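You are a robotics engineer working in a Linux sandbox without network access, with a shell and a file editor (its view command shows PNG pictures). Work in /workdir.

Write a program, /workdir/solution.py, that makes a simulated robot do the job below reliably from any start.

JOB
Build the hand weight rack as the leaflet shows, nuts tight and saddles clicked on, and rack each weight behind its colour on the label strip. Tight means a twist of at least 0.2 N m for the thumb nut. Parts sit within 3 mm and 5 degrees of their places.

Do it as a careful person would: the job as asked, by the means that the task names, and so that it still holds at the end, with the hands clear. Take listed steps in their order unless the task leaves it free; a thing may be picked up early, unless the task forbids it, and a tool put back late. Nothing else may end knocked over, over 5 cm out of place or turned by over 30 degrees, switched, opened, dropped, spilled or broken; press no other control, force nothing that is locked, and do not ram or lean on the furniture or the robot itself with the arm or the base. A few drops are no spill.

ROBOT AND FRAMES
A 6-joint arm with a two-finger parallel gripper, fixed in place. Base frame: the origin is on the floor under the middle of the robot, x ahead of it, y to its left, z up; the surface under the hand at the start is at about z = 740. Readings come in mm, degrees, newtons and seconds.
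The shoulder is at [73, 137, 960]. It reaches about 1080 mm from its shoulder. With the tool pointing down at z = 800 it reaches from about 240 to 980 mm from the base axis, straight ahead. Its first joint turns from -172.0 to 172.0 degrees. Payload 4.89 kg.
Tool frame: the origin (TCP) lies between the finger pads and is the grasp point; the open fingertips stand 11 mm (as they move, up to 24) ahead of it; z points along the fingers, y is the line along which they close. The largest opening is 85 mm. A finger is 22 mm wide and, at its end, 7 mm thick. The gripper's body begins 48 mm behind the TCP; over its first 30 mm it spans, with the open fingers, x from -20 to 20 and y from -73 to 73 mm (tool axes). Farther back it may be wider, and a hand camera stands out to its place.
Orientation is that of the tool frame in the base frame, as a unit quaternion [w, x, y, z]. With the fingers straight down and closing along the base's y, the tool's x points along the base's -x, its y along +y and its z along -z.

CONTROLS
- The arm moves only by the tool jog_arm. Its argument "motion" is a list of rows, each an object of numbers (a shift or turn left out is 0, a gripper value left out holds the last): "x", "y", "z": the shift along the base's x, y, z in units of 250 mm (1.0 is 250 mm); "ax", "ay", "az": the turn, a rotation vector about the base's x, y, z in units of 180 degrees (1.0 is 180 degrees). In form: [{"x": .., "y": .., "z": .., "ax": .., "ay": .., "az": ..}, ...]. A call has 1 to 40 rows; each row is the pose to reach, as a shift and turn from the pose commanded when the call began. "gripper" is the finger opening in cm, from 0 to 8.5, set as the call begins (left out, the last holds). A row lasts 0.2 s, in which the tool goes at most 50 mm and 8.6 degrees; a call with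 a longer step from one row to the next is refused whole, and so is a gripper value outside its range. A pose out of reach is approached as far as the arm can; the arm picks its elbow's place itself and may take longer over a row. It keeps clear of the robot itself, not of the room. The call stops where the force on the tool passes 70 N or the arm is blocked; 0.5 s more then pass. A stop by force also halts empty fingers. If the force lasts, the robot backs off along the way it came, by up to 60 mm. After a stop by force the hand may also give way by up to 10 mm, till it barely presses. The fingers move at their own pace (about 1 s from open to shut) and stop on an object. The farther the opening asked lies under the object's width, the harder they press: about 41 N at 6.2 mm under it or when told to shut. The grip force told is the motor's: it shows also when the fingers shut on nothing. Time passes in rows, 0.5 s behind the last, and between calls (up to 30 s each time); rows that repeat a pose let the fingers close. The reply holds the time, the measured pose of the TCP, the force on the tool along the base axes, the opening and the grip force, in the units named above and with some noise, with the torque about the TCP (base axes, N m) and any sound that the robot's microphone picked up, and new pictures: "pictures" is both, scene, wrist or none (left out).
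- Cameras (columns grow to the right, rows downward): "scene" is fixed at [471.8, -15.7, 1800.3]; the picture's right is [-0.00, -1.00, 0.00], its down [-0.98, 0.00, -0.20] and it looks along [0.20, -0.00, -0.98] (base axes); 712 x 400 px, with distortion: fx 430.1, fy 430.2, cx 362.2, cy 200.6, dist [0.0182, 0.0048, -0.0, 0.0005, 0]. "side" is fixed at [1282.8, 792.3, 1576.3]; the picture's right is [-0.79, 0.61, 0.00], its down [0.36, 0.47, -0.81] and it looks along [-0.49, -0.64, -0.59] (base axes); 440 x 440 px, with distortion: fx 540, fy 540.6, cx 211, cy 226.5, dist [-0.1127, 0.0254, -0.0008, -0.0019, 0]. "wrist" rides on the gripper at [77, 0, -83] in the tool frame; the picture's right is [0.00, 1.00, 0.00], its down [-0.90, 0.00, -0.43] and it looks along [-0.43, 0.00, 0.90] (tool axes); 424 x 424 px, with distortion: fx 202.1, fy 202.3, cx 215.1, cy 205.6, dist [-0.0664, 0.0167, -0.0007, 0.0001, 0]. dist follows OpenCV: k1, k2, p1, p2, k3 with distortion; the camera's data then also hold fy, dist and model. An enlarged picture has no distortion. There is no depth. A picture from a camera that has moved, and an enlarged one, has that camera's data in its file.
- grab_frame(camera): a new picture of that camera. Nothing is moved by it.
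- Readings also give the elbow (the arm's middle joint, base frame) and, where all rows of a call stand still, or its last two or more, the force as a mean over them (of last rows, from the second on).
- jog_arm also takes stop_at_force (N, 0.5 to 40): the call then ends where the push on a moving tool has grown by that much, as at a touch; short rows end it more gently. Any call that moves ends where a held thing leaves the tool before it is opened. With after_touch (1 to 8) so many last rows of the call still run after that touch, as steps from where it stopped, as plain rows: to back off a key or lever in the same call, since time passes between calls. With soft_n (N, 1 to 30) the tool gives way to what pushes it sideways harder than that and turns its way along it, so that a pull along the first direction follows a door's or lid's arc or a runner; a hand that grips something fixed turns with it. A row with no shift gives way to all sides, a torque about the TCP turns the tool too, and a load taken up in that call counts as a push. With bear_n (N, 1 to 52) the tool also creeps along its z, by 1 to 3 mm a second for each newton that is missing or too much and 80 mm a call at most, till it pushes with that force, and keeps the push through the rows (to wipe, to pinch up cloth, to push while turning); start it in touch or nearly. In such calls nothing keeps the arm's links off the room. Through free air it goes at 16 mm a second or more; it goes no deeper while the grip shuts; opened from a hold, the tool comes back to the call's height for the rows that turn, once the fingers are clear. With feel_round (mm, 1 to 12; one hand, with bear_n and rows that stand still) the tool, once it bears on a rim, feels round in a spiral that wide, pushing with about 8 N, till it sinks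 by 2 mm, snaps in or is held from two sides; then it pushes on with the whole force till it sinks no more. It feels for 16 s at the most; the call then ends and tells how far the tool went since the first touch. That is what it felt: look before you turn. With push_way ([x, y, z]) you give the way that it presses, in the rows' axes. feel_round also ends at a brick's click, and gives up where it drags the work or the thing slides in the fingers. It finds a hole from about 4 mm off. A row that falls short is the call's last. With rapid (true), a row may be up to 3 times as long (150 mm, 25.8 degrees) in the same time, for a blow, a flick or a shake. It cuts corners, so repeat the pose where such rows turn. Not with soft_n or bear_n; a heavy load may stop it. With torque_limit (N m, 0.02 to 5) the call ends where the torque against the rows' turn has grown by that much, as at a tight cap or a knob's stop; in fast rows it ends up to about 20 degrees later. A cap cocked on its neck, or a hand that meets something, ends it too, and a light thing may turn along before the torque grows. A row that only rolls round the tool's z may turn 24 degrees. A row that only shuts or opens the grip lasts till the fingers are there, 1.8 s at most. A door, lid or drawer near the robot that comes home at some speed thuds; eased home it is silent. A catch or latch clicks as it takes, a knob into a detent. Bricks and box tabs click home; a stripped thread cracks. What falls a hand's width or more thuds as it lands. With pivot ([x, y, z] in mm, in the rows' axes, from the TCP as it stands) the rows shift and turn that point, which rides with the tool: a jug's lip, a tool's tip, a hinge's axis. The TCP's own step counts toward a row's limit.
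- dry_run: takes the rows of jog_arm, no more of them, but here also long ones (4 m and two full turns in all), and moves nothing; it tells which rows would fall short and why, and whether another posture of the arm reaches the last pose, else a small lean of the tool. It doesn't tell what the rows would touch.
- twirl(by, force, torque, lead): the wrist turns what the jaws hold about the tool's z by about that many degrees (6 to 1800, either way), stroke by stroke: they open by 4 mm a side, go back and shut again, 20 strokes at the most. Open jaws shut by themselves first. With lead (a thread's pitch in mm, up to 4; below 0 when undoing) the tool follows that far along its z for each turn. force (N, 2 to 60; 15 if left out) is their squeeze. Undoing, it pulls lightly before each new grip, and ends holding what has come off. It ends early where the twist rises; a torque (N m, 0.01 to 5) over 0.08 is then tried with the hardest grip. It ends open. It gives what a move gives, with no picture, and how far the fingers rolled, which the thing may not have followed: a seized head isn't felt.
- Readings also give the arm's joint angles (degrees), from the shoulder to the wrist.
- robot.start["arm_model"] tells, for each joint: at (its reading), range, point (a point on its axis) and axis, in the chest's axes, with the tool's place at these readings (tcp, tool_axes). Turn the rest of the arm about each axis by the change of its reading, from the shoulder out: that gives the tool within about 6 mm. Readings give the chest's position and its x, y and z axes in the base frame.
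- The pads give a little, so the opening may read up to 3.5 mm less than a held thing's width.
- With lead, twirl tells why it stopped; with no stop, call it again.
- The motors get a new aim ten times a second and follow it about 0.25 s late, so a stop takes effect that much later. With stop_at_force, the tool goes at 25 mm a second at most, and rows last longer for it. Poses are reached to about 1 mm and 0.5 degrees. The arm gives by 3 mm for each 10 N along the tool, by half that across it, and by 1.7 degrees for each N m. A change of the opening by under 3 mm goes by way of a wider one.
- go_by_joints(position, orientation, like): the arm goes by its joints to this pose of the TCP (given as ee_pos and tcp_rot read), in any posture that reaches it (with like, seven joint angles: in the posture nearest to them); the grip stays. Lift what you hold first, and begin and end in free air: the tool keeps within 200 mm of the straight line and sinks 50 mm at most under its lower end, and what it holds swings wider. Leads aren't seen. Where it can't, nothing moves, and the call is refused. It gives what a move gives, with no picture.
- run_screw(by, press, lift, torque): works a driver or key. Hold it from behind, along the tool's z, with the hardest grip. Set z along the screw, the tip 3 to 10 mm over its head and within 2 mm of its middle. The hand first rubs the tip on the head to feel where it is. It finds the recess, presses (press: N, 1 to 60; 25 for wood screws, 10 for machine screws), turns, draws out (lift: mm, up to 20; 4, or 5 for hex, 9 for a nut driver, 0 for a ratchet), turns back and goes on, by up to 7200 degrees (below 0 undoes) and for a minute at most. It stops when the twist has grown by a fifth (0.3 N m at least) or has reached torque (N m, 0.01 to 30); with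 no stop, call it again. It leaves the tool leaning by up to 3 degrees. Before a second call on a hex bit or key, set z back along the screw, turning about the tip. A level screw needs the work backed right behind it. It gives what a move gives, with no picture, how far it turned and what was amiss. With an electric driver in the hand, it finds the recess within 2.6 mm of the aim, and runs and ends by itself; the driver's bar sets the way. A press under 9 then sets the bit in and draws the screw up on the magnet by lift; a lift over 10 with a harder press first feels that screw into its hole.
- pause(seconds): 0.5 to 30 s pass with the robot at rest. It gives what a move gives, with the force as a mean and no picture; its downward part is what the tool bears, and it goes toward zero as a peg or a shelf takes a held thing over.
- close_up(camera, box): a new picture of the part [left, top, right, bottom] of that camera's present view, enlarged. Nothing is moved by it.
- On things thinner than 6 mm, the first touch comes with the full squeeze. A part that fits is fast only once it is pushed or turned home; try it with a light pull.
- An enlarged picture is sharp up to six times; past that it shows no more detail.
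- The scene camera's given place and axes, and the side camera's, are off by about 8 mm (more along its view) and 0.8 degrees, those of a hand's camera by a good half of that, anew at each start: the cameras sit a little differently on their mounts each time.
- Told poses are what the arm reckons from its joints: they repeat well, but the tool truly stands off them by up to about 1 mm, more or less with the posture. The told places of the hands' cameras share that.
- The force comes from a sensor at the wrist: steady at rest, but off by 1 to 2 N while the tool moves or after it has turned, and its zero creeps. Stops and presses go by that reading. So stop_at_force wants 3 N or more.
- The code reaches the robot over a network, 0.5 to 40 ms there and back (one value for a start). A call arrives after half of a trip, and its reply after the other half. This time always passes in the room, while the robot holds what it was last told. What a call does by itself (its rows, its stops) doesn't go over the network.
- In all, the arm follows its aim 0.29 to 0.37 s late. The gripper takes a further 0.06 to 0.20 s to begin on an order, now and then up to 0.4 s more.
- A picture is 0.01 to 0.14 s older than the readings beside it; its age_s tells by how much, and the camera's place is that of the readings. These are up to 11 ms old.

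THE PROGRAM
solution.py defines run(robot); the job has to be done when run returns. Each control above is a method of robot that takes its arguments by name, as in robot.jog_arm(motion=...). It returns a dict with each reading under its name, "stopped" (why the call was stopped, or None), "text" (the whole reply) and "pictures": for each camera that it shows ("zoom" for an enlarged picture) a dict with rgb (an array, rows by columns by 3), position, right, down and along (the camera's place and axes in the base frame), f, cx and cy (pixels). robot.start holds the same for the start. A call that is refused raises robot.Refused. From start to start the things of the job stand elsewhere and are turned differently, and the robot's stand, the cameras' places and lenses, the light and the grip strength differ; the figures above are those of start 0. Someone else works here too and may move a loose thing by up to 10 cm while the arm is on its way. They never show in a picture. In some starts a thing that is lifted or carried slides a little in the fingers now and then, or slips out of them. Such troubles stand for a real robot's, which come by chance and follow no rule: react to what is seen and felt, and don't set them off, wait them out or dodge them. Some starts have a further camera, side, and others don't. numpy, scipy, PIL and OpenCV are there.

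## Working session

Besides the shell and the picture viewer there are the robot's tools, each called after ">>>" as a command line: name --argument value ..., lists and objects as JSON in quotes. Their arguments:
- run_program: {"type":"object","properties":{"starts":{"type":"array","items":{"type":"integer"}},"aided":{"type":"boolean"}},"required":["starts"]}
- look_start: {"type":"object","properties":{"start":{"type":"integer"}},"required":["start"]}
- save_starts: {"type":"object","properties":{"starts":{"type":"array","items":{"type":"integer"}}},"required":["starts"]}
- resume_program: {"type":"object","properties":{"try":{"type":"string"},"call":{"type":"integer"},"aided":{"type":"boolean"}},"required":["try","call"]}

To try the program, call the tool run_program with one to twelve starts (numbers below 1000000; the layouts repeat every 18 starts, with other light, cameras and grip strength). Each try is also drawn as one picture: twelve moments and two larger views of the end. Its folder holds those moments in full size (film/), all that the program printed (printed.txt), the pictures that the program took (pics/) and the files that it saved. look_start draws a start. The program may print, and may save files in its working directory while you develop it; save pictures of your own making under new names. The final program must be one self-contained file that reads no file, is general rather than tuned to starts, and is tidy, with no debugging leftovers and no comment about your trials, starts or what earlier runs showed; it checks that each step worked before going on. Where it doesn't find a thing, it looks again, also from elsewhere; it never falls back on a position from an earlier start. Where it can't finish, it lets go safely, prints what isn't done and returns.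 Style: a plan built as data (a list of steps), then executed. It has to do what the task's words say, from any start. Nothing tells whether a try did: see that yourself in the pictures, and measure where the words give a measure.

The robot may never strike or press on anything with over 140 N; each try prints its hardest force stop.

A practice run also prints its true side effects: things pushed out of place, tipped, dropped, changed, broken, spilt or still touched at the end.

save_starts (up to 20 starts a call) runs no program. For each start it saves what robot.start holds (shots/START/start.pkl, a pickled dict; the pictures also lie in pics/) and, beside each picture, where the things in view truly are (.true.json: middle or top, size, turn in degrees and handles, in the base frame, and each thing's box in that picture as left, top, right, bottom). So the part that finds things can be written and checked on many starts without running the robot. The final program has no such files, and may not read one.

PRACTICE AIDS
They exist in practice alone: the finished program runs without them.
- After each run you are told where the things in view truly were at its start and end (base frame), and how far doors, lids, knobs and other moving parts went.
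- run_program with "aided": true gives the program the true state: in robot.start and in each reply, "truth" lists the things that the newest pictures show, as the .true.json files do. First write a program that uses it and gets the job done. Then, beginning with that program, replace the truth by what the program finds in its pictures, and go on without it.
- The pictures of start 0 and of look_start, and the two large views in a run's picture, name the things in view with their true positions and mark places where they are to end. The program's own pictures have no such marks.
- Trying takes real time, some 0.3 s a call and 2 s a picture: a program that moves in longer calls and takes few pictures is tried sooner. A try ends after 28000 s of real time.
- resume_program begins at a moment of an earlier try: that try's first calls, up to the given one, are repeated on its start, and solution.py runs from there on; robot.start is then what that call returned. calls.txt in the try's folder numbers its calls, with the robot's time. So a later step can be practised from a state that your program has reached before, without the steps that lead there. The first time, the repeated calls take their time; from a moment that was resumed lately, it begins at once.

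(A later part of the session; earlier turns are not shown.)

```bash
cd /workdir && cat src/c_vision.py
```

```text
# ------------------------------------------------------------------ seeing

def tint(rgb, colour):
    """How strongly pixels show a colour, on a scale where a clear case is about 1."""
    red, green, blue = np.log(np.moveaxis(rgb, -1, 0) + 12)
    if colour in ("dark", "hole", "metal"):
        return (red + green + blue) * {"dark": -0.5, "hole": -1.0, "metal": 0.5}[colour]
    if colour in ("yellow", "grey"):
        return np.minimum(green - blue, 1.0) * (1.3 if colour == "yellow" else -1.3)
    if colour == "brass":
        return 1.3 * red - blue
    return 1.7 * (red - green) if colour == "pink" else 1.7 * (green - np.maximum(red, blue - 0.1))


class View:
    """An undistorted picture together with its camera."""

    def __init__(self, picture, correction=np.eye(4), gap=None):
        self.rgb = picture["rgb"].astype(np.float32)
        self.size = np.array(self.rgb.shape[1::-1])
        self.focal, self.centre = picture["f"], np.array([picture["cx"], picture["cy"]])
        self.told = pose(*picture["position"])
        axes = np.column_stack([picture["right"], picture["down"], picture["along"]])
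        self.told[:3, :3] = Rotation.from_matrix(axes).as_matrix()
        self.pose = self.told @ correction
        self.gap = gap
        self.hand = None if gap is None else self.told @ inverse(CAMERA_MOUNT)

    def project(self, points):
        local = (points - self.pose[:3, 3]) @ self.pose[:3, :3]
        return local[:, :2] / np.maximum(local[:, 2:], 1) * self.focal + self.centre, local[:, 2]

    def rays(self, pixels):
        return np.c_[(pixels - self.centre) / self.focal, np.ones(len(pixels))] @ self.pose[:3, :3].T

    def cast(self, rays, z):
        """Where rays from the camera meet the level plane at z."""
        return self.pose[:3, 3] + rays * ((z - self.pose[2, 3]) / rays[:, 2:])

    def shows(self, points, things=(), border=2):
        """Which points lie in the picture with neither the hand nor one of the things before them."""
        pixels, depth = self.project(points)
        seen = (depth > 10) & (pixels >= border).all(1) & (pixels <= self.size - 1 - border).all(1)
        screens = [(thing.pose, thing.shape.boxes) for thing in things]
        if self.hand is not None:
            screens.append((self.hand, hand_boxes(self.gap)[:-1] + [[-1], [1]]))
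        for where, boxes in screens:
            seen[seen] = ray_entry(self.pose[:3, 3], points[seen], where, boxes) > 0.995
        return seen

    def mask(self, colour, depth):
        """Per pixel, from 1 where it has the colour to -1 where it has not."""
        rgb = cv2.GaussianBlur(self.rgb, (0, 0), 0.8)
        if colour != "dark":
            return np.clip((tint(rgb, colour) - 0.62) / 0.15, -1, 1)
        light = rgb.max(2)
        width = int(90 * self.focal / depth) | 1
        ground = cv2.morphologyEx(cv2.blur(light, (5, 5)), cv2.MORPH_CLOSE, np.ones((width, width), np.uint8))
        dark = np.clip((0.63 - (light + 3) / (ground + 3)) / 0.1, -1, 1)
        return np.where(tint(rgb, "green") > 0.62, np.float32(-1), dark)


@dataclass
class Outline:
    """Samples along the edges of a model, as one view shows them."""
    points: np.ndarray          # in the part's own axes
    pixels: np.ndarray
    normals: np.ndarray         # outward, in the picture
    colours: np.ndarray

    def only(self, keep):
        return Outline(self.points[keep], self.pixels[keep], self.normals[keep], self.colours[keep])


def outline_of(view, shape, where, others=()):
    """The edges that a part at this pose would show among the other things."""
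    covered = np.zeros(view.size[::-1], np.uint8)
    columns = [(np.zeros((0, 3)), np.zeros((0, 2)), np.zeros((0, 2)), np.zeros(0, str), np.zeros(0, bool))]
    eye = apply(inverse(where), view.pose[:3, 3])
    for piece in shape.pieces:
        pixels, depth = view.project(apply(where, piece.points))
        sight = eye - piece.points.mean(0)
        if depth.min() < 10 or not (piece.solid or sight[2] > 0.4 * np.linalg.norm(sight)):
            continue
        first = cv2.convexHull(pixels.astype(np.float32), returnPoints=False)[:, 0]
        second = np.roll(first, -1)
        if piece.solid:
            cv2.fillConvexPoly(covered, np.round(pixels[first]).astype(np.int32), 1)
        if not piece.crisp:
            continue
        sides = pixels[second] - pixels[first]
        lengths = np.linalg.norm(sides, axis=1) + 1e-9
        ends = np.cumsum(lengths)
        along = np.arange(1.0, ends[-1], 4.0 if ends[-1] > 200 else 2.0)
        k = np.searchsorted(ends, along)
        share = (1 - (ends[k] - along) / lengths[k])[:, None]
        near, far = share * depth[first[k], None], (1 - share) * depth[second[k], None]
        points = (piece.points[second[k]] * near + piece.points[first[k]] * far) / (near + far)
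        samples = (points, pixels[first[k]] + share * sides[k], sides[k, ::-1] * [1, -1] / lengths[k, None],
                   np.full(len(k), piece.colour), np.full(len(k), piece.solid))
        columns.append([column[points[:, 2] > piece.points[:, 2].max() - piece.crisp] for column in samples])
    points, pixels, normals, colours, solid = (np.concatenate(column) for column in zip(*columns))
    beside = np.clip(np.round(pixels + 2.5 * normals), 0, view.size - 1).astype(int)
    world = apply(where, points)
    keep = ~(solid & (covered[beside[:, 1], beside[:, 0]] > 0))
    keep[keep] = view.shows(world[keep], others, border=4)
    for other in others:
        if other.shape.colour == shape.colour:
            rim = keep & solid
            keep[rim] = np.isinf(ray_entry(view.pose[:3, 3], world[rim], other.pose, other.shape.boxes))
    return Outline(points, pixels, normals, colours).only(keep)


def edge_offsets(view, outline, reach):
    """How many pixels outward of each sample its edge lies in the picture; nan where there is none."""
    step = 0.5
    offsets = np.arange(-np.ceil(reach) - 4, np.ceil(reach) + 4.1, step)
    grid = outline.pixels[:, None] + offsets[None, :, None] * outline.normals[:, None]
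    sideways = (outline.normals[:, ::-1] * [1, -1])[:, None]
    profile = sum(cv2.remap(view.rgb, (grid + k * sideways).astype(np.float32), None, cv2.INTER_LINEAR,
                            borderMode=cv2.BORDER_REPLICATE) for k in (-1.2, 0, 1.2)) / 3
    strength = np.linalg.norm(gaussian_filter1d(profile, 1 / step, axis=1, order=1), axis=2) / step
    for colour in np.unique(outline.colours):
        rows = outline.colours == colour
        if colour != "any":
            fall = -gaussian_filter1d(tint(profile[rows], colour), 1.5 / step, axis=1, order=1) / step
            strength[rows] *= np.clip(fall / 0.03, 0, 1)
    middle = strength[:, 1:-1]
    peak = (middle >= strength[:, :-2]) & (middle > strength[:, 2:]) & (middle > 2.0)
    nearness = np.exp(-(offsets[1:-1] / reach) ** 2) * (np.abs(offsets[1:-1]) <= reach)
    merit = peak * np.sqrt(middle) * nearness
    rows, best = np.arange(len(merit)), merit.argmax(1)
    a, b, c = (strength[rows, best + k] for k in range(3))
    found = offsets[best + 1] + step * (c - a) / (2 * np.maximum(2 * b - a - c, 1e-6))
    return np.where(merit[rows, best] > 0, found, np.nan)


def matched_edges(view, shape, where, others, reach):
    """The outline with its pixels moved onto the picture's edges."""
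    outline = outline_of(view, shape, where, others)
    if not len(outline.points):
        return outline
    offsets = edge_offsets(view, outline, reach)
    outline.pixels = outline.pixels + offsets[:, None] * outline.normals
    return outline.only(np.isfinite(offsets))


def edge_equations(view, camera, where, edges, scale):
    """Robustly weighted misfits of the edges, and their slopes by the part's and the camera's twist."""
    relative = inverse(camera) @ where
    local = apply(relative, edges.points)
    flat = local[:, :2] / local[:, 2:]
    misfit = ((flat * view.focal + view.centre - edges.pixels) * edges.normals).sum(1)
    slope = np.c_[edges.normals, -(flat * edges.normals).sum(1)] * view.focal / local[:, 2:]
    own = slope @ relative[:3, :3]
    weight = 1 / (scale * (1 + (misfit / (2 * scale)) ** 2))
    return (misfit * weight, np.c_[own, np.cross(edges.points, own)] * weight[:, None],
            -np.c_[slope, np.cross(local, slope)] * weight[:, None])


def spread(x, y, z, roll, pitch, yaw, axes=np.eye(4)):
    """The stiffness that holds a pose which may be off by about so much along and about these axes."""
    turn = np.kron(np.eye(2), axes[:3, :3])
    return turn @ np.diag(np.r_[x, y, z, np.radians([roll, pitch, yaw])] ** -2) @ turn.T


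LEVEL = spread(10, 10, 0.01, 0.003, 0.003, 10)
FREE = spread(10, 10, 10, 10, 10, 10)


def fit(views, shape, guess, freedom=LEVEL, reach=5.0, others=(), start=None):
    """The part near the guess whose outline lies best on the edges, looked for within reach mm."""
    where = guess if start is None else start
    middle = apply(where, shape.middle)
    widest = [max(reach * view.focal / np.linalg.norm(middle - view.pose[:3, 3]), 3) for view in views]
    for windows in np.geomspace(widest, 2.5, 5):
        matches = [matched_edges(view, shape, where, others, window) for view, window in zip(views, windows)]
        if sum(len(edges.points) for edges in matches) < 12:
            return Thing(shape, guess)
        for sharpness in (2, 3, 5):
            change = inverse(guess) @ where
            normal = freedom.copy()
            pull = freedom @ np.r_[change[:3, 3], Rotation.from_matrix(change[:3, :3]).as_rotvec()]
            for view, edges, window in zip(views, matches, windows):
                misfit, slopes, _ = edge_equations(view, view.pose, where, edges, window / sharpness)
                normal += slopes.T @ slopes
                pull += slopes.T @ misfit
            where = where @ twist(-np.linalg.solve(normal, pull))
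    return Thing(shape, where, agreement(views, shape, where, others))


def agreement(views, shape, where, others=(), colour=None):
    """The share of a part's outline, or of its edges of one colour, that the pictures confirm."""
    confirmed = []
    for view in views:
        outline = outline_of(view, shape, where, others)
        if colour:
            outline = outline.only(outline.colours == colour)
        if len(outline.points):
            depth = np.linalg.norm(apply(where, outline.points.mean(0)) - view.pose[:3, 3])
            tolerance = max(1.0, 0.4 * view.focal / depth)
            confirmed += list(np.abs(edge_offsets(view, outline, 3 * tolerance)) < tolerance)
    return float(np.mean(confirmed)) if len(confirmed) >= 8 else 0.0


def calibrate(views, frame_pose, correction, reach):
    """The wrist camera's error of mounting and the frame's pose that explain all the views."""
    count = len(views)
    slips = np.zeros((count, 3))        # the arm's own small error at each view
    stiffness = np.r_[np.diag(spread(50, 50, 50, 0.001, 0.001, 10)), np.diag(spread(9, 9, 9, 1, 1, 1)),
                      np.full(3 * count, 0.05 ** -2)]
    for window in np.geomspace(reach, 2.5, 7):
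        matches = []
        for view, slip in zip(views, slips):
            view.pose = view.told @ correction @ pose(*slip)
            matches.append(matched_edges(view, FRAME, frame_pose, (), window))
        for scale in (window / 2, window / 3, window / 5):
            normal, pull = np.diag(stiffness), stiffness * np.r_[np.zeros(12), slips.ravel()]
            for k, (view, edges) in enumerate(zip(views, matches)):
                camera = view.told @ correction @ pose(*slips[k])
                misfit, by_frame, by_camera = edge_equations(view, camera, frame_pose, edges, scale)
                slopes = np.c_[by_frame, by_camera, np.zeros((len(misfit), 3 * count))]
                slopes[:, 12 + 3 * k:15 + 3 * k] = by_camera[:, :3]
                normal += slopes.T @ slopes
                pull += slopes.T @ misfit
            change = -np.linalg.solve(normal, pull)
            frame_pose, correction = frame_pose @ twist(change[:6]), correction @ twist(change[6:12])
            slips += change[12:].reshape(-1, 3)
    for view in views:
        view.pose = view.told @ correction
    return correction, frame_pose


def stencil(view, shape, colour, where, level, cell, half):
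    """Weights that are positive on a part's silhouette, as cast on a level plane, and negative round it."""
    pieces = [piece for piece in shape.pieces if piece.colour == colour]
    inside = np.zeros((2 * half + 1, 2 * half + 1), np.uint8)
    centre = apply(where, shape.middle)[:2]
    for piece in pieces:
        spots = (view.cast(apply(where, piece.points) - view.pose[:3, 3], level)[:, :2] - centre) / cell + half
        cv2.fillConvexPoly(inside, cv2.convexHull(np.round(spots * 16).astype(np.int32)), 1, shift=4)
    band = cv2.dilate(inside, np.ones((5, 5), np.uint8)) - inside
    core = cv2.erode(inside, cv2.getStructuringElement(cv2.MORPH_CROSS, (3, 3)))
    return (core / max(core.sum(), 1) - band / max(band.sum(), 1)).astype(np.float32) / 2


def search(view, shape, centre, radius, table, lying=np.eye(4), least=0.6):
    """Rough poses, best first, at which such a part may be lying on the table round the centre."""
    length = shape.size[0]
    cell = np.clip(length / 40, 1.5, 4.0)
    level = table + apply(lying, shape.middle)[2]
    half, tile = int((0.6 * length + 35) / cell), int(max(150, length) / cell)
    count = int(np.ceil(2 * radius / cell))
    axis = (np.arange(count + 2 * half) - half) * cell - radius
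    xs, ys = np.meshgrid(centre[0] + axis, centre[1] + axis)
    ground = np.c_[xs.ravel(), ys.ravel(), np.full(xs.size, level)]
    pixels = view.project(ground)[0].reshape(*xs.shape, 2).astype(np.float32)
    seen = view.shows(ground).reshape(xs.shape)
    maps = {colour: cv2.remap(view.mask(colour, view.pose[2, 3] - table), pixels, None, cv2.INTER_LINEAR) * seen
            for colour in shape.clues}
    period = shape.symmetry if abs(lying[2, 2]) > 0.99 else 360
    turns = [pose(yaw=yaw) @ lying for yaw in np.arange(0, period, min(15, 1000 / length))]
    score, which = np.zeros((count, count)), np.zeros((count, count), int)
    for row, column in product(range(0, count, tile), repeat=2):
        window = np.s_[row:row + tile + 2 * half, column:column + tile + 2 * half]
        if min((layer[window] > 0).sum() for layer in maps.values()) * cell ** 2 < 4 * length:
            continue
        x, y = xs[window].mean(), ys[window].mean()
        scores = np.array([np.mean([cv2.matchTemplate(
            layer[window], stencil(view, shape, colour, shifted(turn, x, y, table), level, cell, half), cv2.TM_CCORR)
            for colour, layer in maps.items()], axis=0) for turn in turns])
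        score[row:row + tile, column:column + tile] = scores.max(0)
        which[row:row + tile, column:column + tile] = scores.argmax(0)
    xs, ys = xs[half:-half, half:-half], ys[half:-half, half:-half]
    found = []
    while score.max() > least and len(found) < 16:
        best = np.unravel_index(score.argmax(), score.shape)
        found.append(shifted(turns[which[best]], xs[best], ys[best], table))
        local = apply(inverse(found[-1]), np.dstack([xs, ys, np.full(xs.shape, level)])) - shape.middle
        score[(np.abs(local) < 0.8 * shape.size).all(2)] = 0
    return found
```

```bash
cd /workdir && cat src/d_arm.py src/e_bench.py
```

```text
# ------------------------------------------------------------------ moving

SHUT, WIDE = 0.0, 85.0

# The arm's build: its plane's offset from the first axis, and the links from the forearm to the TCP.
ARM_OFFSET, WRIST_LINK, HAND_LENGTH = 134.0, 100.0, 242.0
FULL_STRETCH = 815.0            # upper arm and forearm


class Arm:
    """The robot's controls in terms of the hand's pose."""

    def __init__(self, robot):
        self.robot = robot
        self.lenses = robot.start["pictures"]
        self.axis = np.array(robot.start["arm_model"]["point"][0][:2])
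        self.shoulder_height = robot.start["chest position"][2]
        self.correction = np.eye(4)     # of the wrist camera's told place
        self.drift = np.zeros(6)        # from the pose reading to the finer one that pictures give
        self.snapped = False
        self.note(robot.start)

    def note(self, reply):
        self.reading = reply
        self.gap = reply["finger_gap"]
        self.snapped |= any(line.startswith("heard") and "snap" in line for line in reply["text"].splitlines())
        w, x, y, z = reply["tcp_rot"]
        self.told = pose(*reply["ee_pos"])
        self.told[:3, :3] = Rotation.from_quat([x, y, z, w]).as_matrix() @ TOOL_TO_HAND[:3, :3]
        self.pose = shifted(self.told, *self.drift[:3])
        self.pose[:3, :3] = twist(self.drift)[:3, :3] @ self.told[:3, :3]
        return reply

    def plane(self, where):
        """The bearing of the arm's plane for this pose of the hand, and the wrist's place in that plane."""
        x, y, z = apply(where, (0, 0, HAND_LENGTH)) - np.r_[self.axis, self.shoulder_height]
        out = np.sqrt(max(x * x + y * y - ARM_OFFSET ** 2, 1))
        return np.degrees(np.arctan2(y, x) - np.arctan2(ARM_OFFSET, out)), np.array([out, z])

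    def roll(self, where):
        """The hand's yaw as the last joint has it."""
        return wrap(yaw_of(where) - self.plane(where)[0])

    def stretch(self, where):
        """The distance that upper arm and forearm have to span."""
        bearing, wrist = self.plane(where)
        back, _, up = pose(yaw=-bearing)[:3, :3] @ where[:3, 2]
        return np.linalg.norm(wrist - WRIST_LINK * np.array([up, -back]) / np.hypot(up, back))

    def path(self, target, stride=45.0):
        """Poses from here to the target, turning the way round that the wrist allows."""
        yaws = [self.plane(each)[0] + self.roll(each) for each in (self.pose, target)]
        leans = [pose(yaw=-yaw) @ each for yaw, each in zip(yaws, (self.pose, target))]
        lean = np.radians(turn_between(*leans))
        count = int(1 + max(distance(self.pose, target) / stride,
                            (abs(yaws[1] - yaws[0]) + angle_between(*leans)) / 8))
        poses = []
        for share in np.arange(1, count + 1) / count:
            step = pose(yaw=yaws[0] + share * (yaws[1] - yaws[0])) @ twist(np.r_[0, 0, 0, share * lean]) @ leans[0]
            step[:3, 3] = self.pose[:3, 3] + share * (target[:3, 3] - self.pose[:3, 3])
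            poses.append(step)
        return poses

    def jog(self, poses, **options):
        rows = [np.r_[(each[:3, 3] - self.pose[:3, 3]) / 250, turn_between(self.pose, each) / 180] for each in poses]
        motion = [dict(zip(("x", "y", "z", "ax", "ay", "az"), row.tolist())) for row in rows]
        return self.note(self.robot.jog_arm(motion=motion, **options))

    def is_at(self, target, within, degrees):
        return distance(self.pose, target) < within and angle_between(self.pose, target) < degrees

    def move(self, target, stride=45.0):
        """Goes to the target through free air."""
        for _ in range(4):
            if self.jog((self.path(target, stride) + [target])[:21])["stopped"]:
                raise Trouble(f"a move was stopped ({self.reading['stopped']})")
            if self.is_at(target, 3, 2):
                return
        raise Trouble("the arm fell short of its aim")

    def settle(self, target, within=0.3, degrees=0.2):
        """Goes to the target and then takes out what the joints fell short by."""
        for _ in range(6):
            if self.is_at(target, within, degrees):
                return
            self.move(target)

    def feel(self, target, force, stride=4.0):
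        """Goes slowly toward the target; tells whether a touch ended the move."""
        stride = max(stride, distance(self.pose, target) / 36)
        return bool(self.jog(self.path(target, stride) + [target], stop_at_force=force)["stopped"])

    def grip(self, gap):
        self.jog([self.pose], gripper=float(np.clip(gap, SHUT, WIDE)) / 10)

    def push(self):
        """The upward force on the hand at rest."""
        return self.note(self.robot.pause(seconds=0.5))["contact_force"][2]

    def look(self, points=None, margin=12.0, camera="wrist"):
        """A view of the points, enlarged as far as they allow, or else all that the camera sees."""
        lens = self.lenses[camera]
        height, width = lens["rgb"].shape[:2]
        box = [0, 0, width, height]
        if points is not None:
            local = apply(inverse(self.pose @ CAMERA_MOUNT @ self.correction), points)
            depth = np.maximum(local[:, 2:], 20)
            flat = np.clip(local[:, :2] / depth, -1.2, 1.2)
            square = (flat ** 2).sum(1, keepdims=True)
            pixels = flat * (1 + lens["dist"][0] * square + lens["dist"][1] * square ** 2) * lens["f"]
            pixels = np.clip(pixels + [lens["cx"], lens["cy"]], 0, [width, height])
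            half = np.clip(np.ptp(pixels, axis=0).max() / 2 + margin * lens["f"] / depth.mean(),
                           height / 12, height / 2)
            centre = np.clip((pixels.min(0) + pixels.max(0)) / 2, half, [width - half, height - half])
            box = np.r_[centre - half, centre + half].round().astype(int).tolist()
        picture = self.robot.close_up(camera=camera, box=box)["pictures"]["zoom"]
        if camera != "wrist":
            return View(picture)
        view = View(picture, self.correction, self.gap)
        self.pose = view.hand.copy()
        self.drift[:3] = self.pose[:3, 3] - self.told[:3, 3]
        self.drift[3:] += 0.3 * (np.radians(turn_between(self.told, self.pose)) - self.drift[3:])
        return view


# ------------------------------------------------------------------ what lies where

TABLE_HEIGHT = 740.0            # roughly; the calibration measures it
SEEN = 0.55                     # the match from which a part counts as seen

# Hand poses over the frame, in axes whose y points away from the robot.
CALIBRATION_POSES = [pose(0, 20, 270, 90), pose(-80, 0, 190, 90, roll=-22), pose(80, 0, 190, 90, roll=22),
                     pose(0, -90, 200, 90, -22), pose(90, 0, 140, 180), pose(-110, 0, 230, 180),
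                     pose(-90, 0, 140, 0), pose(110, 0, 230, 0)]

# Spots of the table to look over, in the same axes.
SURVEY_SPOTS = [(0, -170), (330, -190), (330, 30), (-350, -170), (-370, 60),
                (0, -320), (0, 20), (560, -80), (-580, -80), (330, -380), (-350, -380)]


class Bench:
    """Keeps track of the frame, the parts built on to it and the loose ones."""

    def __init__(self, arm, shapes):
        self.arm = arm
        self.shapes = shapes    # one entry for each part of the kit
        self.table = TABLE_HEIGHT
        self.frame = None
        self.built = {}         # for each finished step its part, posed in the frame's axes
        self.loose = []
        self.held = None        # a part posed in the hand's axes
        self.spots = []         # where parts have been seen lying

    @property
    def facing(self):
        """The frame's pose, turned so that y points away from the robot."""
        away = self.frame[:2, 1] @ (self.frame[:2, 3] - self.arm.axis)
        return self.frame if away > 0 else self.frame @ pose(yaw=180)

    def parts(self, without=None):
        """The parts on the table and on the frame."""
        built = [Thing(part.shape, self.frame @ part.pose) for part in self.built.values() if part is not without]
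        return built + [part for part in self.loose if part is not without]

    def things(self, without=None):
        return [Thing(FRAME, self.frame)] + self.parts(without)

    def in_hand(self):
        return [Thing(self.held.shape, self.arm.pose @ self.held.pose)] if self.held else []

    def clearance(self, points, without=None, enough=20.0):
        """How far the points keep from all that stands on the table."""
        room = enough
        for thing in self.things(without) + [Thing(LEAFLET, self.facing @ LEAFLET_PLACE)]:
            corners = apply(thing.pose, thing.shape.cloud)
            near = ((points > corners.min(0) - enough) & (points < corners.max(0) + enough)).all(1)
            room = box_distance(points[near], thing.pose, thing.shape.boxes).min(initial=room)
        return room

    def look_over(self, point, height=340.0):
        """A wide view of the table round a point, leaning out to it where it is far."""
        offset = point[:2] - self.arm.axis
        far = np.linalg.norm(offset)
        near = np.clip(far, 330, 790)
        x, y = self.arm.axis + offset * near / far
        lean = np.degrees(np.arctan2(near - far, height))
        if self.arm.pose[2, 3] < self.table + 190:
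            self.arm.move(at_height(self.arm.pose, self.table + 190))
        self.arm.move(pose(x, y, self.table + height, np.degrees(np.arctan2(offset[1], offset[0])), lean))
        return self.arm.look(apply(self.arm.pose, block((-115, 5), (-55, 55), (-17,))), 0)

    def find_frame(self):
        """Finds the frame roughly: with the scene camera, or else with the hand's from several places."""
        ahead = np.r_[self.arm.axis + [550, 0], 0]
        for bearing in (None, 0, -40, 40, -80, 80):
            views = [(self.arm.look(camera="scene"), ahead, 700)]
            if bearing is not None:
                spot = apply(pose(*self.arm.axis, yaw=bearing), [650, 0, 0])
                views.append((self.look_over(spot, 420), spot, 400))
            for view, centre, radius in views:
                for guess in search(view, FRAME, centre, radius, self.table, least=0.5)[:1]:
                    if self.spot_frame(guess[:3, 3]):
                        return
        raise Trouble("the frame is nowhere to be seen")

    def spot_frame(self, point):
        view = self.look_over(point, 400)
        for guess in search(view, FRAME, point, 150, self.table, least=0.5):
            self.frame = fit([view], FRAME, guess, reach=12).pose
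            return True
        return False

    def calibrate_camera(self):
        """Finds how the wrist camera sits, and with that the frame's pose and the table's height."""
        for _ in range(3):
            self.find_frame()
            wide, close = [], []
            facing = self.facing
            for station in CALIBRATION_POSES:
                self.arm.move(facing @ station)
                wide.append(self.arm.look())
                corners = [apply(facing, block((x,), (y - 35, y + 35), (20, 70)))
                           for x, y in product((-SIDE_X, SIDE_X), (-50, 50))]
                corners = [corner for corner in corners if wide[-1].shows(corner).all()]
                close += [self.arm.look(corner, 18) for corner in corners[:1] + corners[1:][-1:]]
            results = []
            for turn in (0, 180):
                correction, frame = calibrate(wide, facing @ pose(yaw=turn), np.eye(4), 14)
                correction, frame = calibrate(close, frame, correction, 8)
                matches = [agreement([view], FRAME, frame) for view in close]
                results.append((np.percentile(matches, 25), correction, frame))
            match, correction, frame = max(results, key=lambda result: result[0])
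            if match > SEEN:
                self.arm.correction, self.frame, self.table = correction, frame, frame[2, 3]
                return
        raise Trouble("the pictures of the frame do not agree")

    def measure_frame(self):
        """Measures the frame finely from above each of its ends."""
        facing = self.facing
        yaw = 0 if abs(wrap(yaw_of(self.arm.pose) - yaw_of(facing))) < 90 else 180
        stations = [facing @ pose(x, 0, 165, yaw) @ pose(70) for x in (-SIDE_X, SIDE_X)]
        stations.sort(key=lambda station: distance(station, self.arm.pose))
        self.arm.move(at_height(self.arm.pose, stations[0][2, 3]))
        views = []
        for station in stations:
            self.arm.move(station)
            x = np.sign(apply(inverse(self.frame), station[:3, 3])[0]) * SIDE_X
            views.append(self.arm.look(apply(self.frame, block((x,), (-85, 85), (BEAM_TOP,))), 6))
        seen = fit(views, FRAME, self.frame, LEVEL, 6, self.parts())
        if seen.match < SEEN:
            raise Trouble("the frame is not where it was")
        self.frame = seen.pose

    def check_frame(self, point):
        """Makes sure that the frame still stands where it stood, as far as it matters at this point."""
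        seen = fit([self.arm.look()], FRAME, self.frame, LEVEL, 5, self.parts() + self.in_hand())
        shift = np.linalg.norm(apply(seen.pose @ inverse(self.frame), point) - point)
        print('FRAMECHECK %.2f %.2f' % (seen.match, shift))

    def examine(self, shape, guess, others, freedom=LEVEL, reach=6.0, changes=()):
        """The part at about this pose, or failing that at one of its changes, measured in enlarged pictures."""
        view = self.arm.look(apply(guess, shape.points))
        thing = fit([view], shape, guess, freedom, reach, others)
        starts = [guess @ change for change in changes if thing.match < 0.75]
        if shape is NUT and thing.match < 0.9:
            starts += [thing.pose @ pose(yaw=turn) for turn in (-24, 24)]
        thing = max([thing] + [fit([view], shape, start, freedom, reach, others) for start in starts],
                    key=lambda each: each.match)
        if shape is NUT:
            thing.match = min(thing.match, agreement([view], NUT, thing.pose, others, "brass"))
        details = [apply(thing.pose, block((x - 5, x + 5), (-5, 5), (15,))) for x in shape.details]
        details = [detail for detail in details if view.shows(detail, others).all()]
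        if thing.match > SEEN and len(details) > 1:
            views = [self.arm.look(details[k], 22) for k in sorted({0, len(details) // 2, len(details) - 1})]
            thing = fit(views, shape, guess, freedom, 2, others, thing.pose)
        return thing

    def missing(self):
        known = [part.shape for part in self.parts() + self.in_hand()]
        return [shape for shape in dict.fromkeys(self.shapes) if known.count(shape) < self.shapes.count(shape)]

    def survey(self, near=None):
        """Looks over the table, spot by spot, until it knows where every part is."""
        spots = [apply(self.facing, (x, y, 0)) for x, y in SURVEY_SPOTS]
        if near is not None:
            spots = [near] + sorted(spots, key=lambda spot: np.linalg.norm(spot - near))
        for spot in spots:
            view = self.look_over(spot)
            for part in list(self.loose):
                others = self.things(part)
                if view.shows(apply(part.pose, part.shape.points), others).mean() > 0.9:
                    if fit([view], part.shape, part.pose, reach=3, others=others).match < 0.5:
                        self.loose.remove(part)
            for shape in self.missing():
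                self.collect(view, shape, spot)
            if not self.missing():
                return

    def collect(self, view, shape, spot):
        """Takes note of such parts that the view shows round the spot and that are not known yet."""
        for guess in search(view, shape, spot, 300, self.table):
            middle = apply(guess, [shape.middle])
            if any(box_distance(middle, thing.pose, thing.shape.boxes)[0] < 4 for thing in self.things()):
                continue
            rough = fit([view], shape, guess, others=self.things())
            if rough.match > 0.4 and view.shows(apply(rough.pose, shape.points)).mean() > 0.9:
                part = self.examine(shape, rough.pose, self.things(), reach=4)
                if part.match > 0.6:
                    self.loose.append(part)
                    self.spots.append(part.pose[:2, 3])

    def free_places(self, part, rest=np.eye(4)):
        """Poses at which the part can be laid on the table, clear of all else and within easy reach."""
        def lying(spot, turn):
            return pose(*spot, self.table, yaw_of(self.facing) + turn) @ rest

        def room(place):
            return self.clearance(apply(place, part.shape.cloud), part, 70)

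        def merit(spot):
            reach = np.linalg.norm(spot - self.arm.axis)
            way = np.linalg.norm(spot - self.arm.pose[:2, 3])
            return room(lying(spot, 0)) - max(0, reach - 800, 400 - reach) - way / 10

        spot = max(self.spots, key=merit)
        places = [lying(spot, turn) for turn in range(0, 360, 30)]
        return [place for place in places if room(place) >= min(20, room(places[0]) - 1)]
```

```bash
cd /workdir && cat src/f_build.py src/z_dev.py
```

```text
# ------------------------------------------------------------------ handling parts

@dataclass
class Grasp:
    hand: np.ndarray            # the hand's pose in the part's axes
    width: float
    cost: float


def grasps_of(shape, leaning):
    """The ways to hold a part: from straight above it, or else leaning as well."""
    if shape is NUT:            # each hold: where, how wide, how far the tips reach past, its cost
        holds = [(pose(z=11, yaw=yaw), 26, 8, 0) for yaw in range(0, 360, 36)]
    elif shape is SADDLE:
        holds = [(pose(z=11, yaw=yaw), 33, 8, 0) for yaw in (0, 180)]
        holds += [(pose(z=17, yaw=yaw), 52, 7, 3) for yaw in (90, 270)]
    elif shape in (STRIP, RAIL):
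        holds = [(pose(x, 0, 8, yaw), shape.size[1], 5.4, abs(x) / 4) for yaw in (0, 180) for x in (0, -12, 12)]
    else:
        holds = [(pose(z=shape.middle[2], yaw=yaw), 23, 16, 0) for yaw in (0, 180)]
    leans = [(0, 0, 1)]
    if leaning:
        rolls = range(-32, 33, 8) if shape in (PINK, GREEN) else (0,)
        leans = product(rolls, range(-180, 180, 12), (1, 0.75, 0.6, 0.45))
    return [Grasp(spot @ pose(roll=roll) @ pose(pitch=pitch) @ pose(z=fingertip(width) - share * depth),
                  width, cost + 6 * (1 - share))
            for (roll, pitch, share), (spot, width, depth, cost) in product(leans, holds)]


class Handler:
    """Picks parts up, carries them and puts them down."""

    def __init__(self, arm, bench):
        self.arm, self.bench = arm, bench
        self.width = 0.0        # of what the fingers hold

    def effort(self, hand, width, part):
        """How awkward it is to hold the part with the hand at this pose."""
        if tilt_of(hand) > 62:
            return np.inf
        points = apply(hand, hand_cloud(round(width) + 3))
        roll = abs(self.arm.roll(hand))
        spare = FULL_STRETCH - max(self.arm.stretch(hand), self.arm.stretch(hand @ pose(z=150)))
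        if roll > 162 or spare < 3 or points[:, 2].min() < self.bench.table + 2 + tilt_of(hand) / 20:
            return np.inf
        room = self.bench.clearance(points, part)
        if room < -1:
            return np.inf
        return roll / 100 + tilt_of(hand) / 20 + max(0, 25 - spare) / 6 + 1.5 * max(0, 5 - room)

    def best_move(self, part, goals, leaning=False):
        """The cost, the grasp and the goal of the easiest way to bring the part to one of the goals."""
        moves = [(np.inf, None, None)]
        for grasp in grasps_of(part.shape, leaning):
            cost = grasp.cost + self.effort(part.pose @ grasp.hand, grasp.width, part)
            if cost < np.inf:
                moves += [(cost + self.effort(goal @ grasp.hand, grasp.width, part)
                           + angle_between(part.pose, goal) / 200, grasp, goal) for goal in goals]
        return min(moves, key=lambda move: move[0])

    def travel(self, target, least=60.0):
        """Goes up, across and down to the target, no higher than what stands in the way calls for."""
        arm, bench = self.arm, self.bench
        points, margin = hand_cloud(round(arm.gap)), 14.0
        if bench.held:
            points = np.vstack([points, apply(bench.held.pose, bench.held.shape.cloud)])
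            margin += bench.held.shape.size[0] / 25
        way = np.vstack([apply(at_height(each, 0), points) for each in [arm.pose] + arm.path(target, 25)])
        z = max(bench.table + least - way[:, 2].min(), min(arm.pose[2, 3], target[2, 3]))
        while bench.clearance(way + [0, 0, z], enough=margin) < margin:
            z += 8
        for corner in (at_height(arm.pose, max(z, arm.pose[2, 3])), at_height(target, max(z, target[2, 3])), target):
            if not arm.is_at(corner, 2, 1):
                arm.move(corner, 35 if bench.held else 45)
                self.check_grip()

    def check_grip(self):
        if self.bench.held and self.arm.gap < self.width - 4:
            name, self.bench.held = self.bench.held.shape.name, None
            raise Trouble(f"the {name} has left the fingers")

    def take(self, part, goals, leaning=False):
        """Grasps the part so that it can be brought to one of the goals, and tells to which."""
        arm, bench = self.arm, self.bench
        _, grasp, goal = self.best_move(part, goals, leaning)
        if grasp:
            self.travel(part.pose @ grasp.hand @ pose(z=95))
            arm.grip(grasp.width + 30)
            seen = bench.examine(part.shape, part.pose, bench.things(part))
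            if seen.match < SEEN:
                bench.loose.remove(part)
                raise Trouble(f"the {part.shape.name} is no longer where it lay")
            part.pose = seen.pose
            _, grasp, goal = self.best_move(part, goals, leaning)
        if not grasp:
            raise Trouble(f"the fingers cannot get at the {part.shape.name}")
        hand = part.pose @ grasp.hand
        room = bench.clearance(apply(hand, hand_cloud(round(grasp.width))), part)
        arm.grip(grasp.width + np.clip(room, 4, 9 if leaning else 16))
        arm.move(hand @ pose(z=55))
        touched = arm.feel(hand @ pose(z=part.shape.size[2] + 3), 6, 5)
        if not touched:
            arm.settle(hand @ pose(z=part.shape.size[2] + 3), 0.5, 0.3)
            touched = arm.feel(hand, 6)
        if touched and distance(arm.pose, hand) > 2:
            raise Trouble(f"the fingers met something on their way to the {part.shape.name}")
        if not touched:
            arm.settle(hand, 0.5, 0.3)
        arm.grip(SHUT)
        bench.loose.remove(part)
        seen = bench.examine(part.shape, part.pose, bench.things(), reach=4)
        if abs(arm.gap - grasp.width) > 3.5 or seen.match < SEEN - 0.1:
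            arm.grip(max(arm.gap, grasp.width) + 6)
            raise Trouble(f"the {part.shape.name} was not grasped as meant")
        bench.held, self.width = Thing(part.shape, inverse(arm.pose) @ seen.pose), arm.gap
        arm.snapped = False
        return goal

    def measure_held(self):
        """Measures how the part sits in the fingers."""
        arm, held = self.arm, self.bench.held
        self.check_grip()
        back = inverse(held.pose)
        slides = [back @ pose(x, 0, z, pitch=pitch) @ held.pose
                  for x, z, pitch in product((-6, 0, 6), (0, -6), (-10, 0, 10))]
        seen = self.bench.examine(held.shape, arm.pose @ held.pose, (), spread(2, 0.3, 1, 0.1, 2, 0.1, back), 4, slides)
        if seen.match < SEEN - 0.1:
            raise Trouble(f"the {held.shape.name} does not sit in the fingers as it did")
        held.pose = inverse(arm.pose) @ seen.pose

    def hand_for(self, goal, above=0.0):
        """The hand's pose that puts the held part so far above the goal."""
        return shifted(goal, z=above) @ inverse(self.bench.held.pose)

    def height_over(self, goal):
        return (self.arm.pose @ self.bench.held.pose)[2, 3] - goal[2, 3]

    def lower(self, goal):
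        """Lowers the part until it bears on something, and tells how far above the goal that is."""
        self.arm.feel(shifted(self.arm.pose, z=-self.height_over(goal) - 3), 6, 2)
        self.check_grip()
        return self.height_over(goal)

    def release(self):
        self.arm.grip(self.arm.gap + 11)
        self.bench.held = None
        self.arm.move(self.arm.pose @ pose(z=70), 20)

    def put_down(self, goal):
        shape = self.bench.held.shape
        self.travel(self.hand_for(goal, 12), 12)
        self.lower(shifted(goal, z=-5))
        self.release()
        self.bench.loose.append(Thing(shape, goal))

    def bring_near(self, part):
        """Lays a part that cannot be taken from above where it can."""
        self.put_down(self.take(part, self.bench.free_places(part), leaning=True))

    def free_hand(self):
        """Lays what the hand may hold on a free spot of the table, and rises."""
        arm, bench = self.arm, self.bench
        if bench.held and arm.gap > 5:
            places = bench.free_places(bench.held)
            self.put_down(min(places, key=lambda place: angle_between(self.hand_for(place), arm.pose) / 100
                              + min(self.effort(self.hand_for(place), self.width, None), 100)))
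        bench.held = None
        arm.move(arm.pose @ pose(z=max(0, bench.table + 150 - arm.pose[2, 3])))


# ------------------------------------------------------------------ building

ATTEMPTS = 6
NUT_TORQUE = 0.4                # N m


@dataclass(eq=False)
class Step:
    title: str
    shape: Shape
    place: np.ndarray           # in the axes of the part that carries it
    entry: float                # how far above its place the part first meets the rack
    fasten: object              # the Builder's method that takes it from there
    carrier: "Step" = None      # none stands for the frame


class Builder(Handler):
    """Carries out the steps of the plan."""

    def goal(self, step):
        carrier = self.bench.built[step.carrier].pose if step.carrier else np.eye(4)
        return self.bench.frame @ carrier @ step.place

    def goals(self, step):
        return [self.goal(step) @ pose(yaw=turn) for turn in np.arange(0, 360, step.shape.symmetry)]

    def fetch(self, step):
        """Takes the handiest part for the step, and tells how it is to be turned at its place."""
        for _ in range(4):
            parts = [part for part in self.bench.loose if part.shape is step.shape]
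            if not parts:
                raise Trouble(f"no {step.shape.name} is to be seen")
            costs = {part: self.best_move(part, self.goals(step))[0] for part in parts}
            part = min(parts, key=lambda each: (costs[each], self.arm.stretch(each.pose)))
            if costs[part] < np.inf:
                return inverse(self.goal(step)) @ self.take(part, self.goals(step))
            self.bring_near(part)
        raise Trouble(f"the {step.shape.name} does not lie so that it can be fitted")

    def measure_carrier(self, step):
        """Measures the rail under the hand afresh."""
        arm, bench = self.arm, self.bench
        rail = bench.built[step.carrier]
        stretch = [self.goal(step)[:3, 3], apply(at_height(arm.pose, self.goal(step)[2, 3]), (-85, 0, 0))]
        seen = fit([arm.look(stretch)], RAIL, bench.frame @ rail.pose, spread(0.3, 2, 0.01, 0.003, 0.003, 0.01), 3,
                   bench.parts(rail) + bench.in_hand())
        if seen.match < SEEN:
            raise Trouble("the rail is not where it was")
        rail.pose = inverse(bench.frame) @ seen.pose

    def mount(self, step, turn):
        """Brings the held part over its place and fastens it, measuring anew whenever it catches."""
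        for attempt in range(4):
            self.travel(self.hand_for(self.goal(step) @ turn, step.entry + 25))
            self.bench.check_frame(self.goal(step)[:3, 3])
            if step.carrier:
                self.measure_carrier(step)
            self.measure_held()
            goal = self.goal(step) @ turn
            self.arm.settle(self.hand_for(goal, step.entry + 3))
            if step.fasten(self, goal, attempt > 0):
                return self.release()
        raise Trouble(f"the {step.shape.name} does not go home")

    def insert(self, goal, feel_round, allowed=2.0):
        """Lowers the part on to its pins; tells whether it went down far enough."""
        if self.lower(goal) > allowed and feel_round:
            self.arm.jog([self.arm.pose] * 5, bear_n=10, feel_round=3)
            self.check_grip()
        print('INSERT', (inverse(goal) @ self.arm.pose @ self.bench.held.pose)[:3, 3])
        return self.height_over(goal) < allowed

    def lay(self, goal, _):
        return self.insert(goal, False, 3)

    def click(self, goal, feel_round):
        """Presses the saddle on until it snaps; if no snap was heard, a light pull has to show that it holds."""
        arm = self.arm
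        if not self.insert(goal, feel_round, 4):
            return False
        for force in (20, 40):
            if not arm.snapped:
                arm.jog([arm.pose] * 8, bear_n=force)
        if arm.snapped:
            return True
        arm.jog([arm.pose] * 8, bear_n=2)
        resting = arm.push()
        arm.jog([shifted(arm.pose, z=2.5)] * 2)
        return resting - arm.push() > 5

    def screw(self, goal, feel_round):
        """Sets the nut on its stud and turns it down until it is tight."""
        arm = self.arm
        if not self.insert(goal, feel_round, 10.5):
            return False
        for _ in range(6):
            reply = arm.note(arm.robot.twirl(by=1800, lead=THREAD_PITCH, torque=NUT_TORQUE))
            print('SCREW', self.height_over(goal))
            if reply["stopped"]:
                return True
        raise Trouble("the nut does not come tight")

    def inspect(self, step):
        """Tells whether the step's part is seen at its place, and if so takes note of it."""
        bench = self.bench
        goal = self.goal(step)
        seen = bench.examine(step.shape, goal, bench.things(), spread(3, 3, 1, 0.3, 1, 20), 4)
        off = inverse(goal) @ seen.pose
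        print('PLACED', step.title, '%.2f' % seen.match, off[:3, 3], turn_between(np.eye(4), off))
        turned = tilt_of(off) if step.shape is NUT else angle_between(goal, seen.pose)
        if seen.match < SEEN or distance(goal, seen.pose) > 2.5 or turned > 4:
            return False
        bench.built[step] = Thing(step.shape, inverse(bench.frame) @ goal @ pose(*off[:2, 3], yaw=yaw_of(off)))
        return True

    def do(self, step):
        for _ in range(ATTEMPTS):
            try:
                if step.shape in (STRIP, RAIL, NUT):
                    self.bench.measure_frame()
                self.mount(step, self.fetch(step))
                if self.inspect(step):
                    return
                raise Trouble("it is not seen at its place")
            except Trouble as trouble:
                print(f"{step.title}: {trouble}")
                near = self.arm.pose[:3, 3]
                self.free_hand()
                self.bench.survey(near)
        raise Trouble(f"gave up on the {step.title}")


# ------------------------------------------------------------------ the job

def make_plan():
    """The leaflet's steps in their order."""
    strip = Step("label strip", STRIP, pose(0, STRIP_Y, BAR_TOP), 11, Builder.insert)
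    rails = [Step(f"{name} rail", RAIL, pose(0, y, BEAM_TOP), STUD_TOP - BEAM_TOP, Builder.insert)
             for name, y in zip(("front", "back"), RAIL_Y)]
    rail_top = BEAM_TOP + RAIL_HEIGHT
    nuts = [Step(f"nut on the {rail.title}", NUT, pose(x, y, rail_top), STUD_TOP - rail_top, Builder.screw)
            for rail, x, y in zip(rails, (-SIDE_X, SIDE_X), RAIL_Y)]
    saddles = [Step(f"saddle {k + 1} on the {rail.title}", SADDLE, pose(x, 0, RAIL_HEIGHT - SKIRT), SKIRT,
                    Builder.click, rail) for rail in rails for k, x in enumerate(PEG_X)]
    weights = [Step(f"{shape.name} in place {k + 1}", shape,
                    pose(x, np.mean(RAIL_Y), rail_top - SKIRT + SADDLE_FLOOR, 90), 10, Builder.lay)
               for k, (x, shape) in enumerate(zip(PEG_X, (PINK, PINK, GREEN, GREEN)))]
    return [strip, *rails, *nuts, *saddles, *weights]


def run(robot):
    plan = make_plan()
    arm = Arm(robot)
    bench = Bench(arm, [step.shape for step in plan])
    builder = Builder(arm, bench)
    try:
        bench.calibrate_camera()
        bench.survey()
        for step in plan:
            builder.do(step)
    except (Trouble, robot.Refused) as trouble:
        print(f"Stopping: {trouble}")
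    builder.free_hand()
    left = [step.title for step in plan if step not in bench.built]
    print("Not done: " + ", ".join(left) if left else "The rack is built and the weights are racked.")


# ---- development hooks
import pickle, time, traceback
np.set_printoptions(precision=2, suppress=True, linewidth=200)
_LOG = open('log.txt', 'w'); _print = print; _N = [0]; _VIEWS = []
def print(*a, **k):
    loud = not (isinstance(a[0], str) and a[0].split()[0].isupper())
    _print(*(('!!', _N[0]) if loud else ()), *a, file=_LOG, flush=True)
    if loud: _print(_N[0], *[str(x)[:(900 if a[0] == 'crash' else 110)] for x in a])
class _Spy:
    def __init__(s, r): s._r = r; s.start = r.start; s.Refused = r.Refused; s.truth = None
    def __getattr__(s, name):
        def call(**k):
            r = getattr(s._r, name)(**k); _N[0] += 1
            skip = ('time_s', 'ee_pos', 'tcp_rot', 'contact_force', 'ft_torque', 'finger_gap', 'gripper_force', 'joint', 'elbow', 'chest', 'mean force', 'stopped')
            extra = [l for l in r['text'].split('\n') if not l.startswith(skip)]
            o = {a: (round(b, 2) if isinstance(b, float) else b) for a, b in k.items() if a != 'motion'}
            if 'ee_pos' in r and (o or extra or r['stopped']):
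                print('CALL', _N[0], name, o, 't', r['time_s'], r['ee_pos'], 'F', r['contact_force'], 'M', r['ft_torque'], 'gap', r['finger_gap'], r['gripper_force'], (r['stopped'] or '').replace("the force on the tool changed by as much as was asked; the commanded pose now lies on the row's line, as far along as the tool got", 'TOUCH'), extra or '')
            s.truth = r.get('truth')
            return r
        return call
_jog = Arm.jog
def _djog(self, poses, **o):
    p0 = self.pose; r = _jog(self, poses, **o)
    who = [f.name for f in traceback.extract_stack()[-4:-1]]
    print('JOG', _N[0], *who, self.pose[:3, 3].round(), 'y%.0f t%.0f' % (yaw_of(self.pose), tilt_of(self.pose)), 'by', poses[-1][:3, 3] - p0[:3, 3], 'err', self.pose[:3, 3] - poses[-1][:3, 3], turn_between(poses[-1], self.pose), 'gap', self.gap, 'F', r['contact_force'])
    return r
Arm.jog = _djog
_look = Arm.look
def _dlook(self, *a, **k):
    v = _look(self, *a, **k); v.n = _N[0]; v.fits = []
    _VIEWS.append(dict(n=v.n, png=cv2.imencode('.png', v.rgb.astype(np.uint8))[1], told=v.told, pose=v.pose.copy(), f=v.focal, c=v.centre, gap=v.gap, fits=v.fits, truth=self.robot.truth))
    return v
Arm.look = _dlook
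_fit = fit
def fit(views, shape, guess, freedom=LEVEL, reach=5.0, others=(), start=None):
    t = _fit(views, shape, guess, freedom, reach, others, start); d = inverse(guess) @ t.pose
    who = [f.name for f in traceback.extract_stack()[-5:-1] if f.name[0] != '<']
    print('FIT', ','.join(str(v.n) for v in views), who[-2], who[-1], shape.name, '%.2f' % t.match, d[:3, 3], turn_between(np.eye(4), d))
    for view in views: view.fits.append(dict(shape=shape.name, guess=guess.copy(), pose=t.pose.copy(), match=t.match, freedom=freedom, reach=reach, who=who, ns=[v.n for v in views], start=start, others=[(o.shape.name, o.pose.astype(np.float32)) for o in others]))
    return t
_do = Builder.do
def _ddo(self, step):
    b = self.bench
    print('STEP', step.title, 'call', _N[0], 'frame', b.frame[:3, 3], '%.2f' % yaw_of(b.frame), 'cpu %.0f' % time.process_time(), 'loose', len(b.loose))
    return _do(self, step)
Builder.do = _ddo
_run = run
def run(robot):
    try: _run(_Spy(robot))
    except Exception: print('crash', traceback.format_exc()[-900:])
    finally: pickle.dump(_VIEWS, open('views.pkl', 'wb'))
```

```bash
cd /workdir && cat dv.py tools.py | head -80; ls runs; ls runs/007_start0; grep -n '!!' runs/007_start0/log.txt | cut -c1-150 | head -12; grep -E '^(JOG|CALL) (15[6-9]|16[0-6]) ' runs/007_start0/log.txt | cut -c1-220
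```

```text
import pickle,sys,cv2,numpy as np
import lib
from lib import *
from tools import mont
np.set_printoptions(precision=2, suppress=True, linewidth=200)
SH={s.name:s for s in (FRAME,STRIP,RAIL,NUT,SADDLE,PINK,GREEN)}
def load(run):
    out={}
    for d in pickle.load(open(f'runs/{run}/views.pkl','rb')):
        v=View.__new__(View); v.rgb=cv2.imdecode(d['png'],1).astype(np.float32); v.size=np.array(v.rgb.shape[1::-1])
        v.focal=d['f']; v.centre=d['c']; v.told=d['told']; v.pose=d['pose']; v.gap=d['gap']; v.hand=None if v.gap is None else v.told@inverse(CAMERA_MOUNT)
        v.fits=d['fits']; v.truth=d['truth']; v.n=d['n']; out[d['n']]=v
    return out
def oth(f): return [Thing(SH[n],p) for n,p in f['others'] if n in SH]
def draw(v,items=None,sc=2,g=0.6,win=3):
    im=(255*(v.rgb/255)**g).astype(np.uint8); im=cv2.resize(im,None,fx=sc,fy=sc,interpolation=cv2.INTER_CUBIC)
    if items is None: items=[(SH[f['shape']],f['pose'],oth(f)) for f in v.fits if f['shape'] in SH]
    for sh,p,o in items:
        ol=outline_of(v,sh,p,o)
        if not len(ol.points): continue
        off=edge_offsets(v,ol,win)
        for px,e in zip(ol.pixels,off):
            c=(255,0,0) if not np.isfinite(e) else (0,255,255) if abs(e)<1 else (255,0,255)
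            cv2.circle(im,tuple(np.round(((px+.5)*sc-.5)*16).astype(int)),12,c,-1,cv2.LINE_AA,4)
    return im
if __name__=='__main__':
    V=load(sys.argv[1]); ns=[int(a) for a in sys.argv[2].split(',')]
    sc=float(sys.argv[3]) if len(sys.argv)>3 else 1.5
    cols=int(sys.argv[4]) if len(sys.argv)>4 else min(len(ns),2 if len(ns)<=4 else 3)
    mont([draw(V[n],[] if len(sys.argv)>5 else None,sc=sc) for n in ns],cols,'v/a.png',1,1,ns)
import cv2,numpy as np
def mont(ims,cols,out,g=0.6,sc=1,labels=None):
    L=[]
    for k,im in enumerate(ims):
        im=(255*(im[...,::-1]/255.)**g).astype(np.uint8) if im.ndim==3 else cv2.cvtColor(im.astype(np.uint8),cv2.COLOR_GRAY2BGR)
        im=np.ascontiguousarray(im)
        if sc!=1: im=cv2.resize(im,None,fx=sc,fy=sc,interpolation=cv2.INTER_AREA if sc<1 else cv2.INTER_CUBIC)
        cv2.putText(im,str(labels[k] if labels is not None else k),(3,12),0,.45,(0,255,255),1); L.append(im)
    h=max(i.shape[0] for i in L); w=max(i.shape[1] for i in L)
    M=np.zeros((-(-len(L)//cols)*h,cols*w,3),np.uint8)
    for k,i in enumerate(L): M[k//cols*h:k//cols*h+i.shape[0],k%cols*w:k%cols*w+i.shape[1]]=i
    cv2.imwrite(out,M)
002_start0
003_start12
004_start12
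005_start0
005_start114
005_start133
005_start19
005_start38
005_start57
005_start76
005_start95
006_start12
007_start0
007_start12
008_start12
009_start12
010_start12
011_start12
012_start12
013_start12
calls.txt
film
film.png
log.txt
pics
printed.txt
solution.py
views.pkl
191:!! 164 front rail: a move was stopped (stopped in row 5: the held thing left the tool; the commanded pose is now the measured one)
323:!! 249 back rail: no rail is to be seen
362:!! 268 back rail: the rail is no longer where it lay
392:!! 283 back rail: the rail is no longer where it lay
422:!! 298 back rail: the rail is no longer where it lay
452:!! 313 back rail: the rail is no longer where it lay
482:!! 328 back rail: the rail is no longer where it lay
504:!! 335 Stopping: gave up on the back rail
506:!! 336 Not done: back rail, nut on the front rail, nut on the back rail, saddle 1 on the front rail, saddle 2 on the front rail, saddle 3 on the f
JOG 156 take settle move [603. -21. 767.] y44 t0 by [ 0.76 -0.01  0.59] err [0.34 0.11 0.51] [ 0.   -0.04 -0.12] gap 41.2 F [0.7, 0.3, -0.3]
JOG 157 take settle move [602. -22. 766.] y45 t0 by [-0.34 -0.11 -0.51] err [-0.36 -0.19 -0.49] [-0.02  0.32  0.24] gap 41.2 F [0.7, 0.1, -0.6]
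JOG 158 take settle move [603. -22. 767.] y44 t0 by [0.36 0.19 0.49] err [ 0.14 -0.19  0.61] [ 0.   -0.04 -0.12] gap 41.2 F [0.2, -0.3, -0.5]
JOG 159 take settle move [603. -20. 765.] y44 t0 by [-0.14  0.19 -0.61] err [ 0.14  1.01 -0.59] [ 0.   -0.04 -0.12] gap 41.2 F [0.5, 0.2, 0.4]
CALL 160 jog_arm {'gripper': 0.0} t 161.8 [603.9, -20.4, 765.6] F [0.4, 0.0, 1.1] M [-0.15, 0.1, 0.06] gap 24.8 41.1  
JOG 160 fetch take grip [603. -20. 765.] y44 t0 by [0. 0. 0.] err [0. 0. 0.] [0. 0. 0.] gap 24.8 F [0.4, 0.0, 1.1]
CALL 164 jog_arm {} t 164.3 [604.1, -21.0, 873.8] F [0.1, 0.0, -0.3] M [-0.01, 0.02, -0.02] gap 0.0 23.6 stopped in row 5: the held thing left the tool; the commanded pose is now the measured one 
JOG 164 mount travel move [603. -21. 874.] y44 t0 by [  0.    0.  108.1] err [ 0.2 -0.6  0.1] [0.   0.01 0.01] gap 0.0 F [0.1, 0.0, -0.3]
JOG 165 do free_hand move [603. -21. 890.] y44 t0 by [-0.02  0.   15.51] err [-0.18 -0.    0.09] [0. 0. 0.] gap 0.0 F [0.0, 0.0, -0.4]
JOG 166 survey look_over move [603. -21. 930.] y44 t0 by [ 0.    0.   39.91] err [-0.2  -0.1   0.09] [0. 0. 0.] gap 0.0 F [-0.2, -0.2, -1.2]
```

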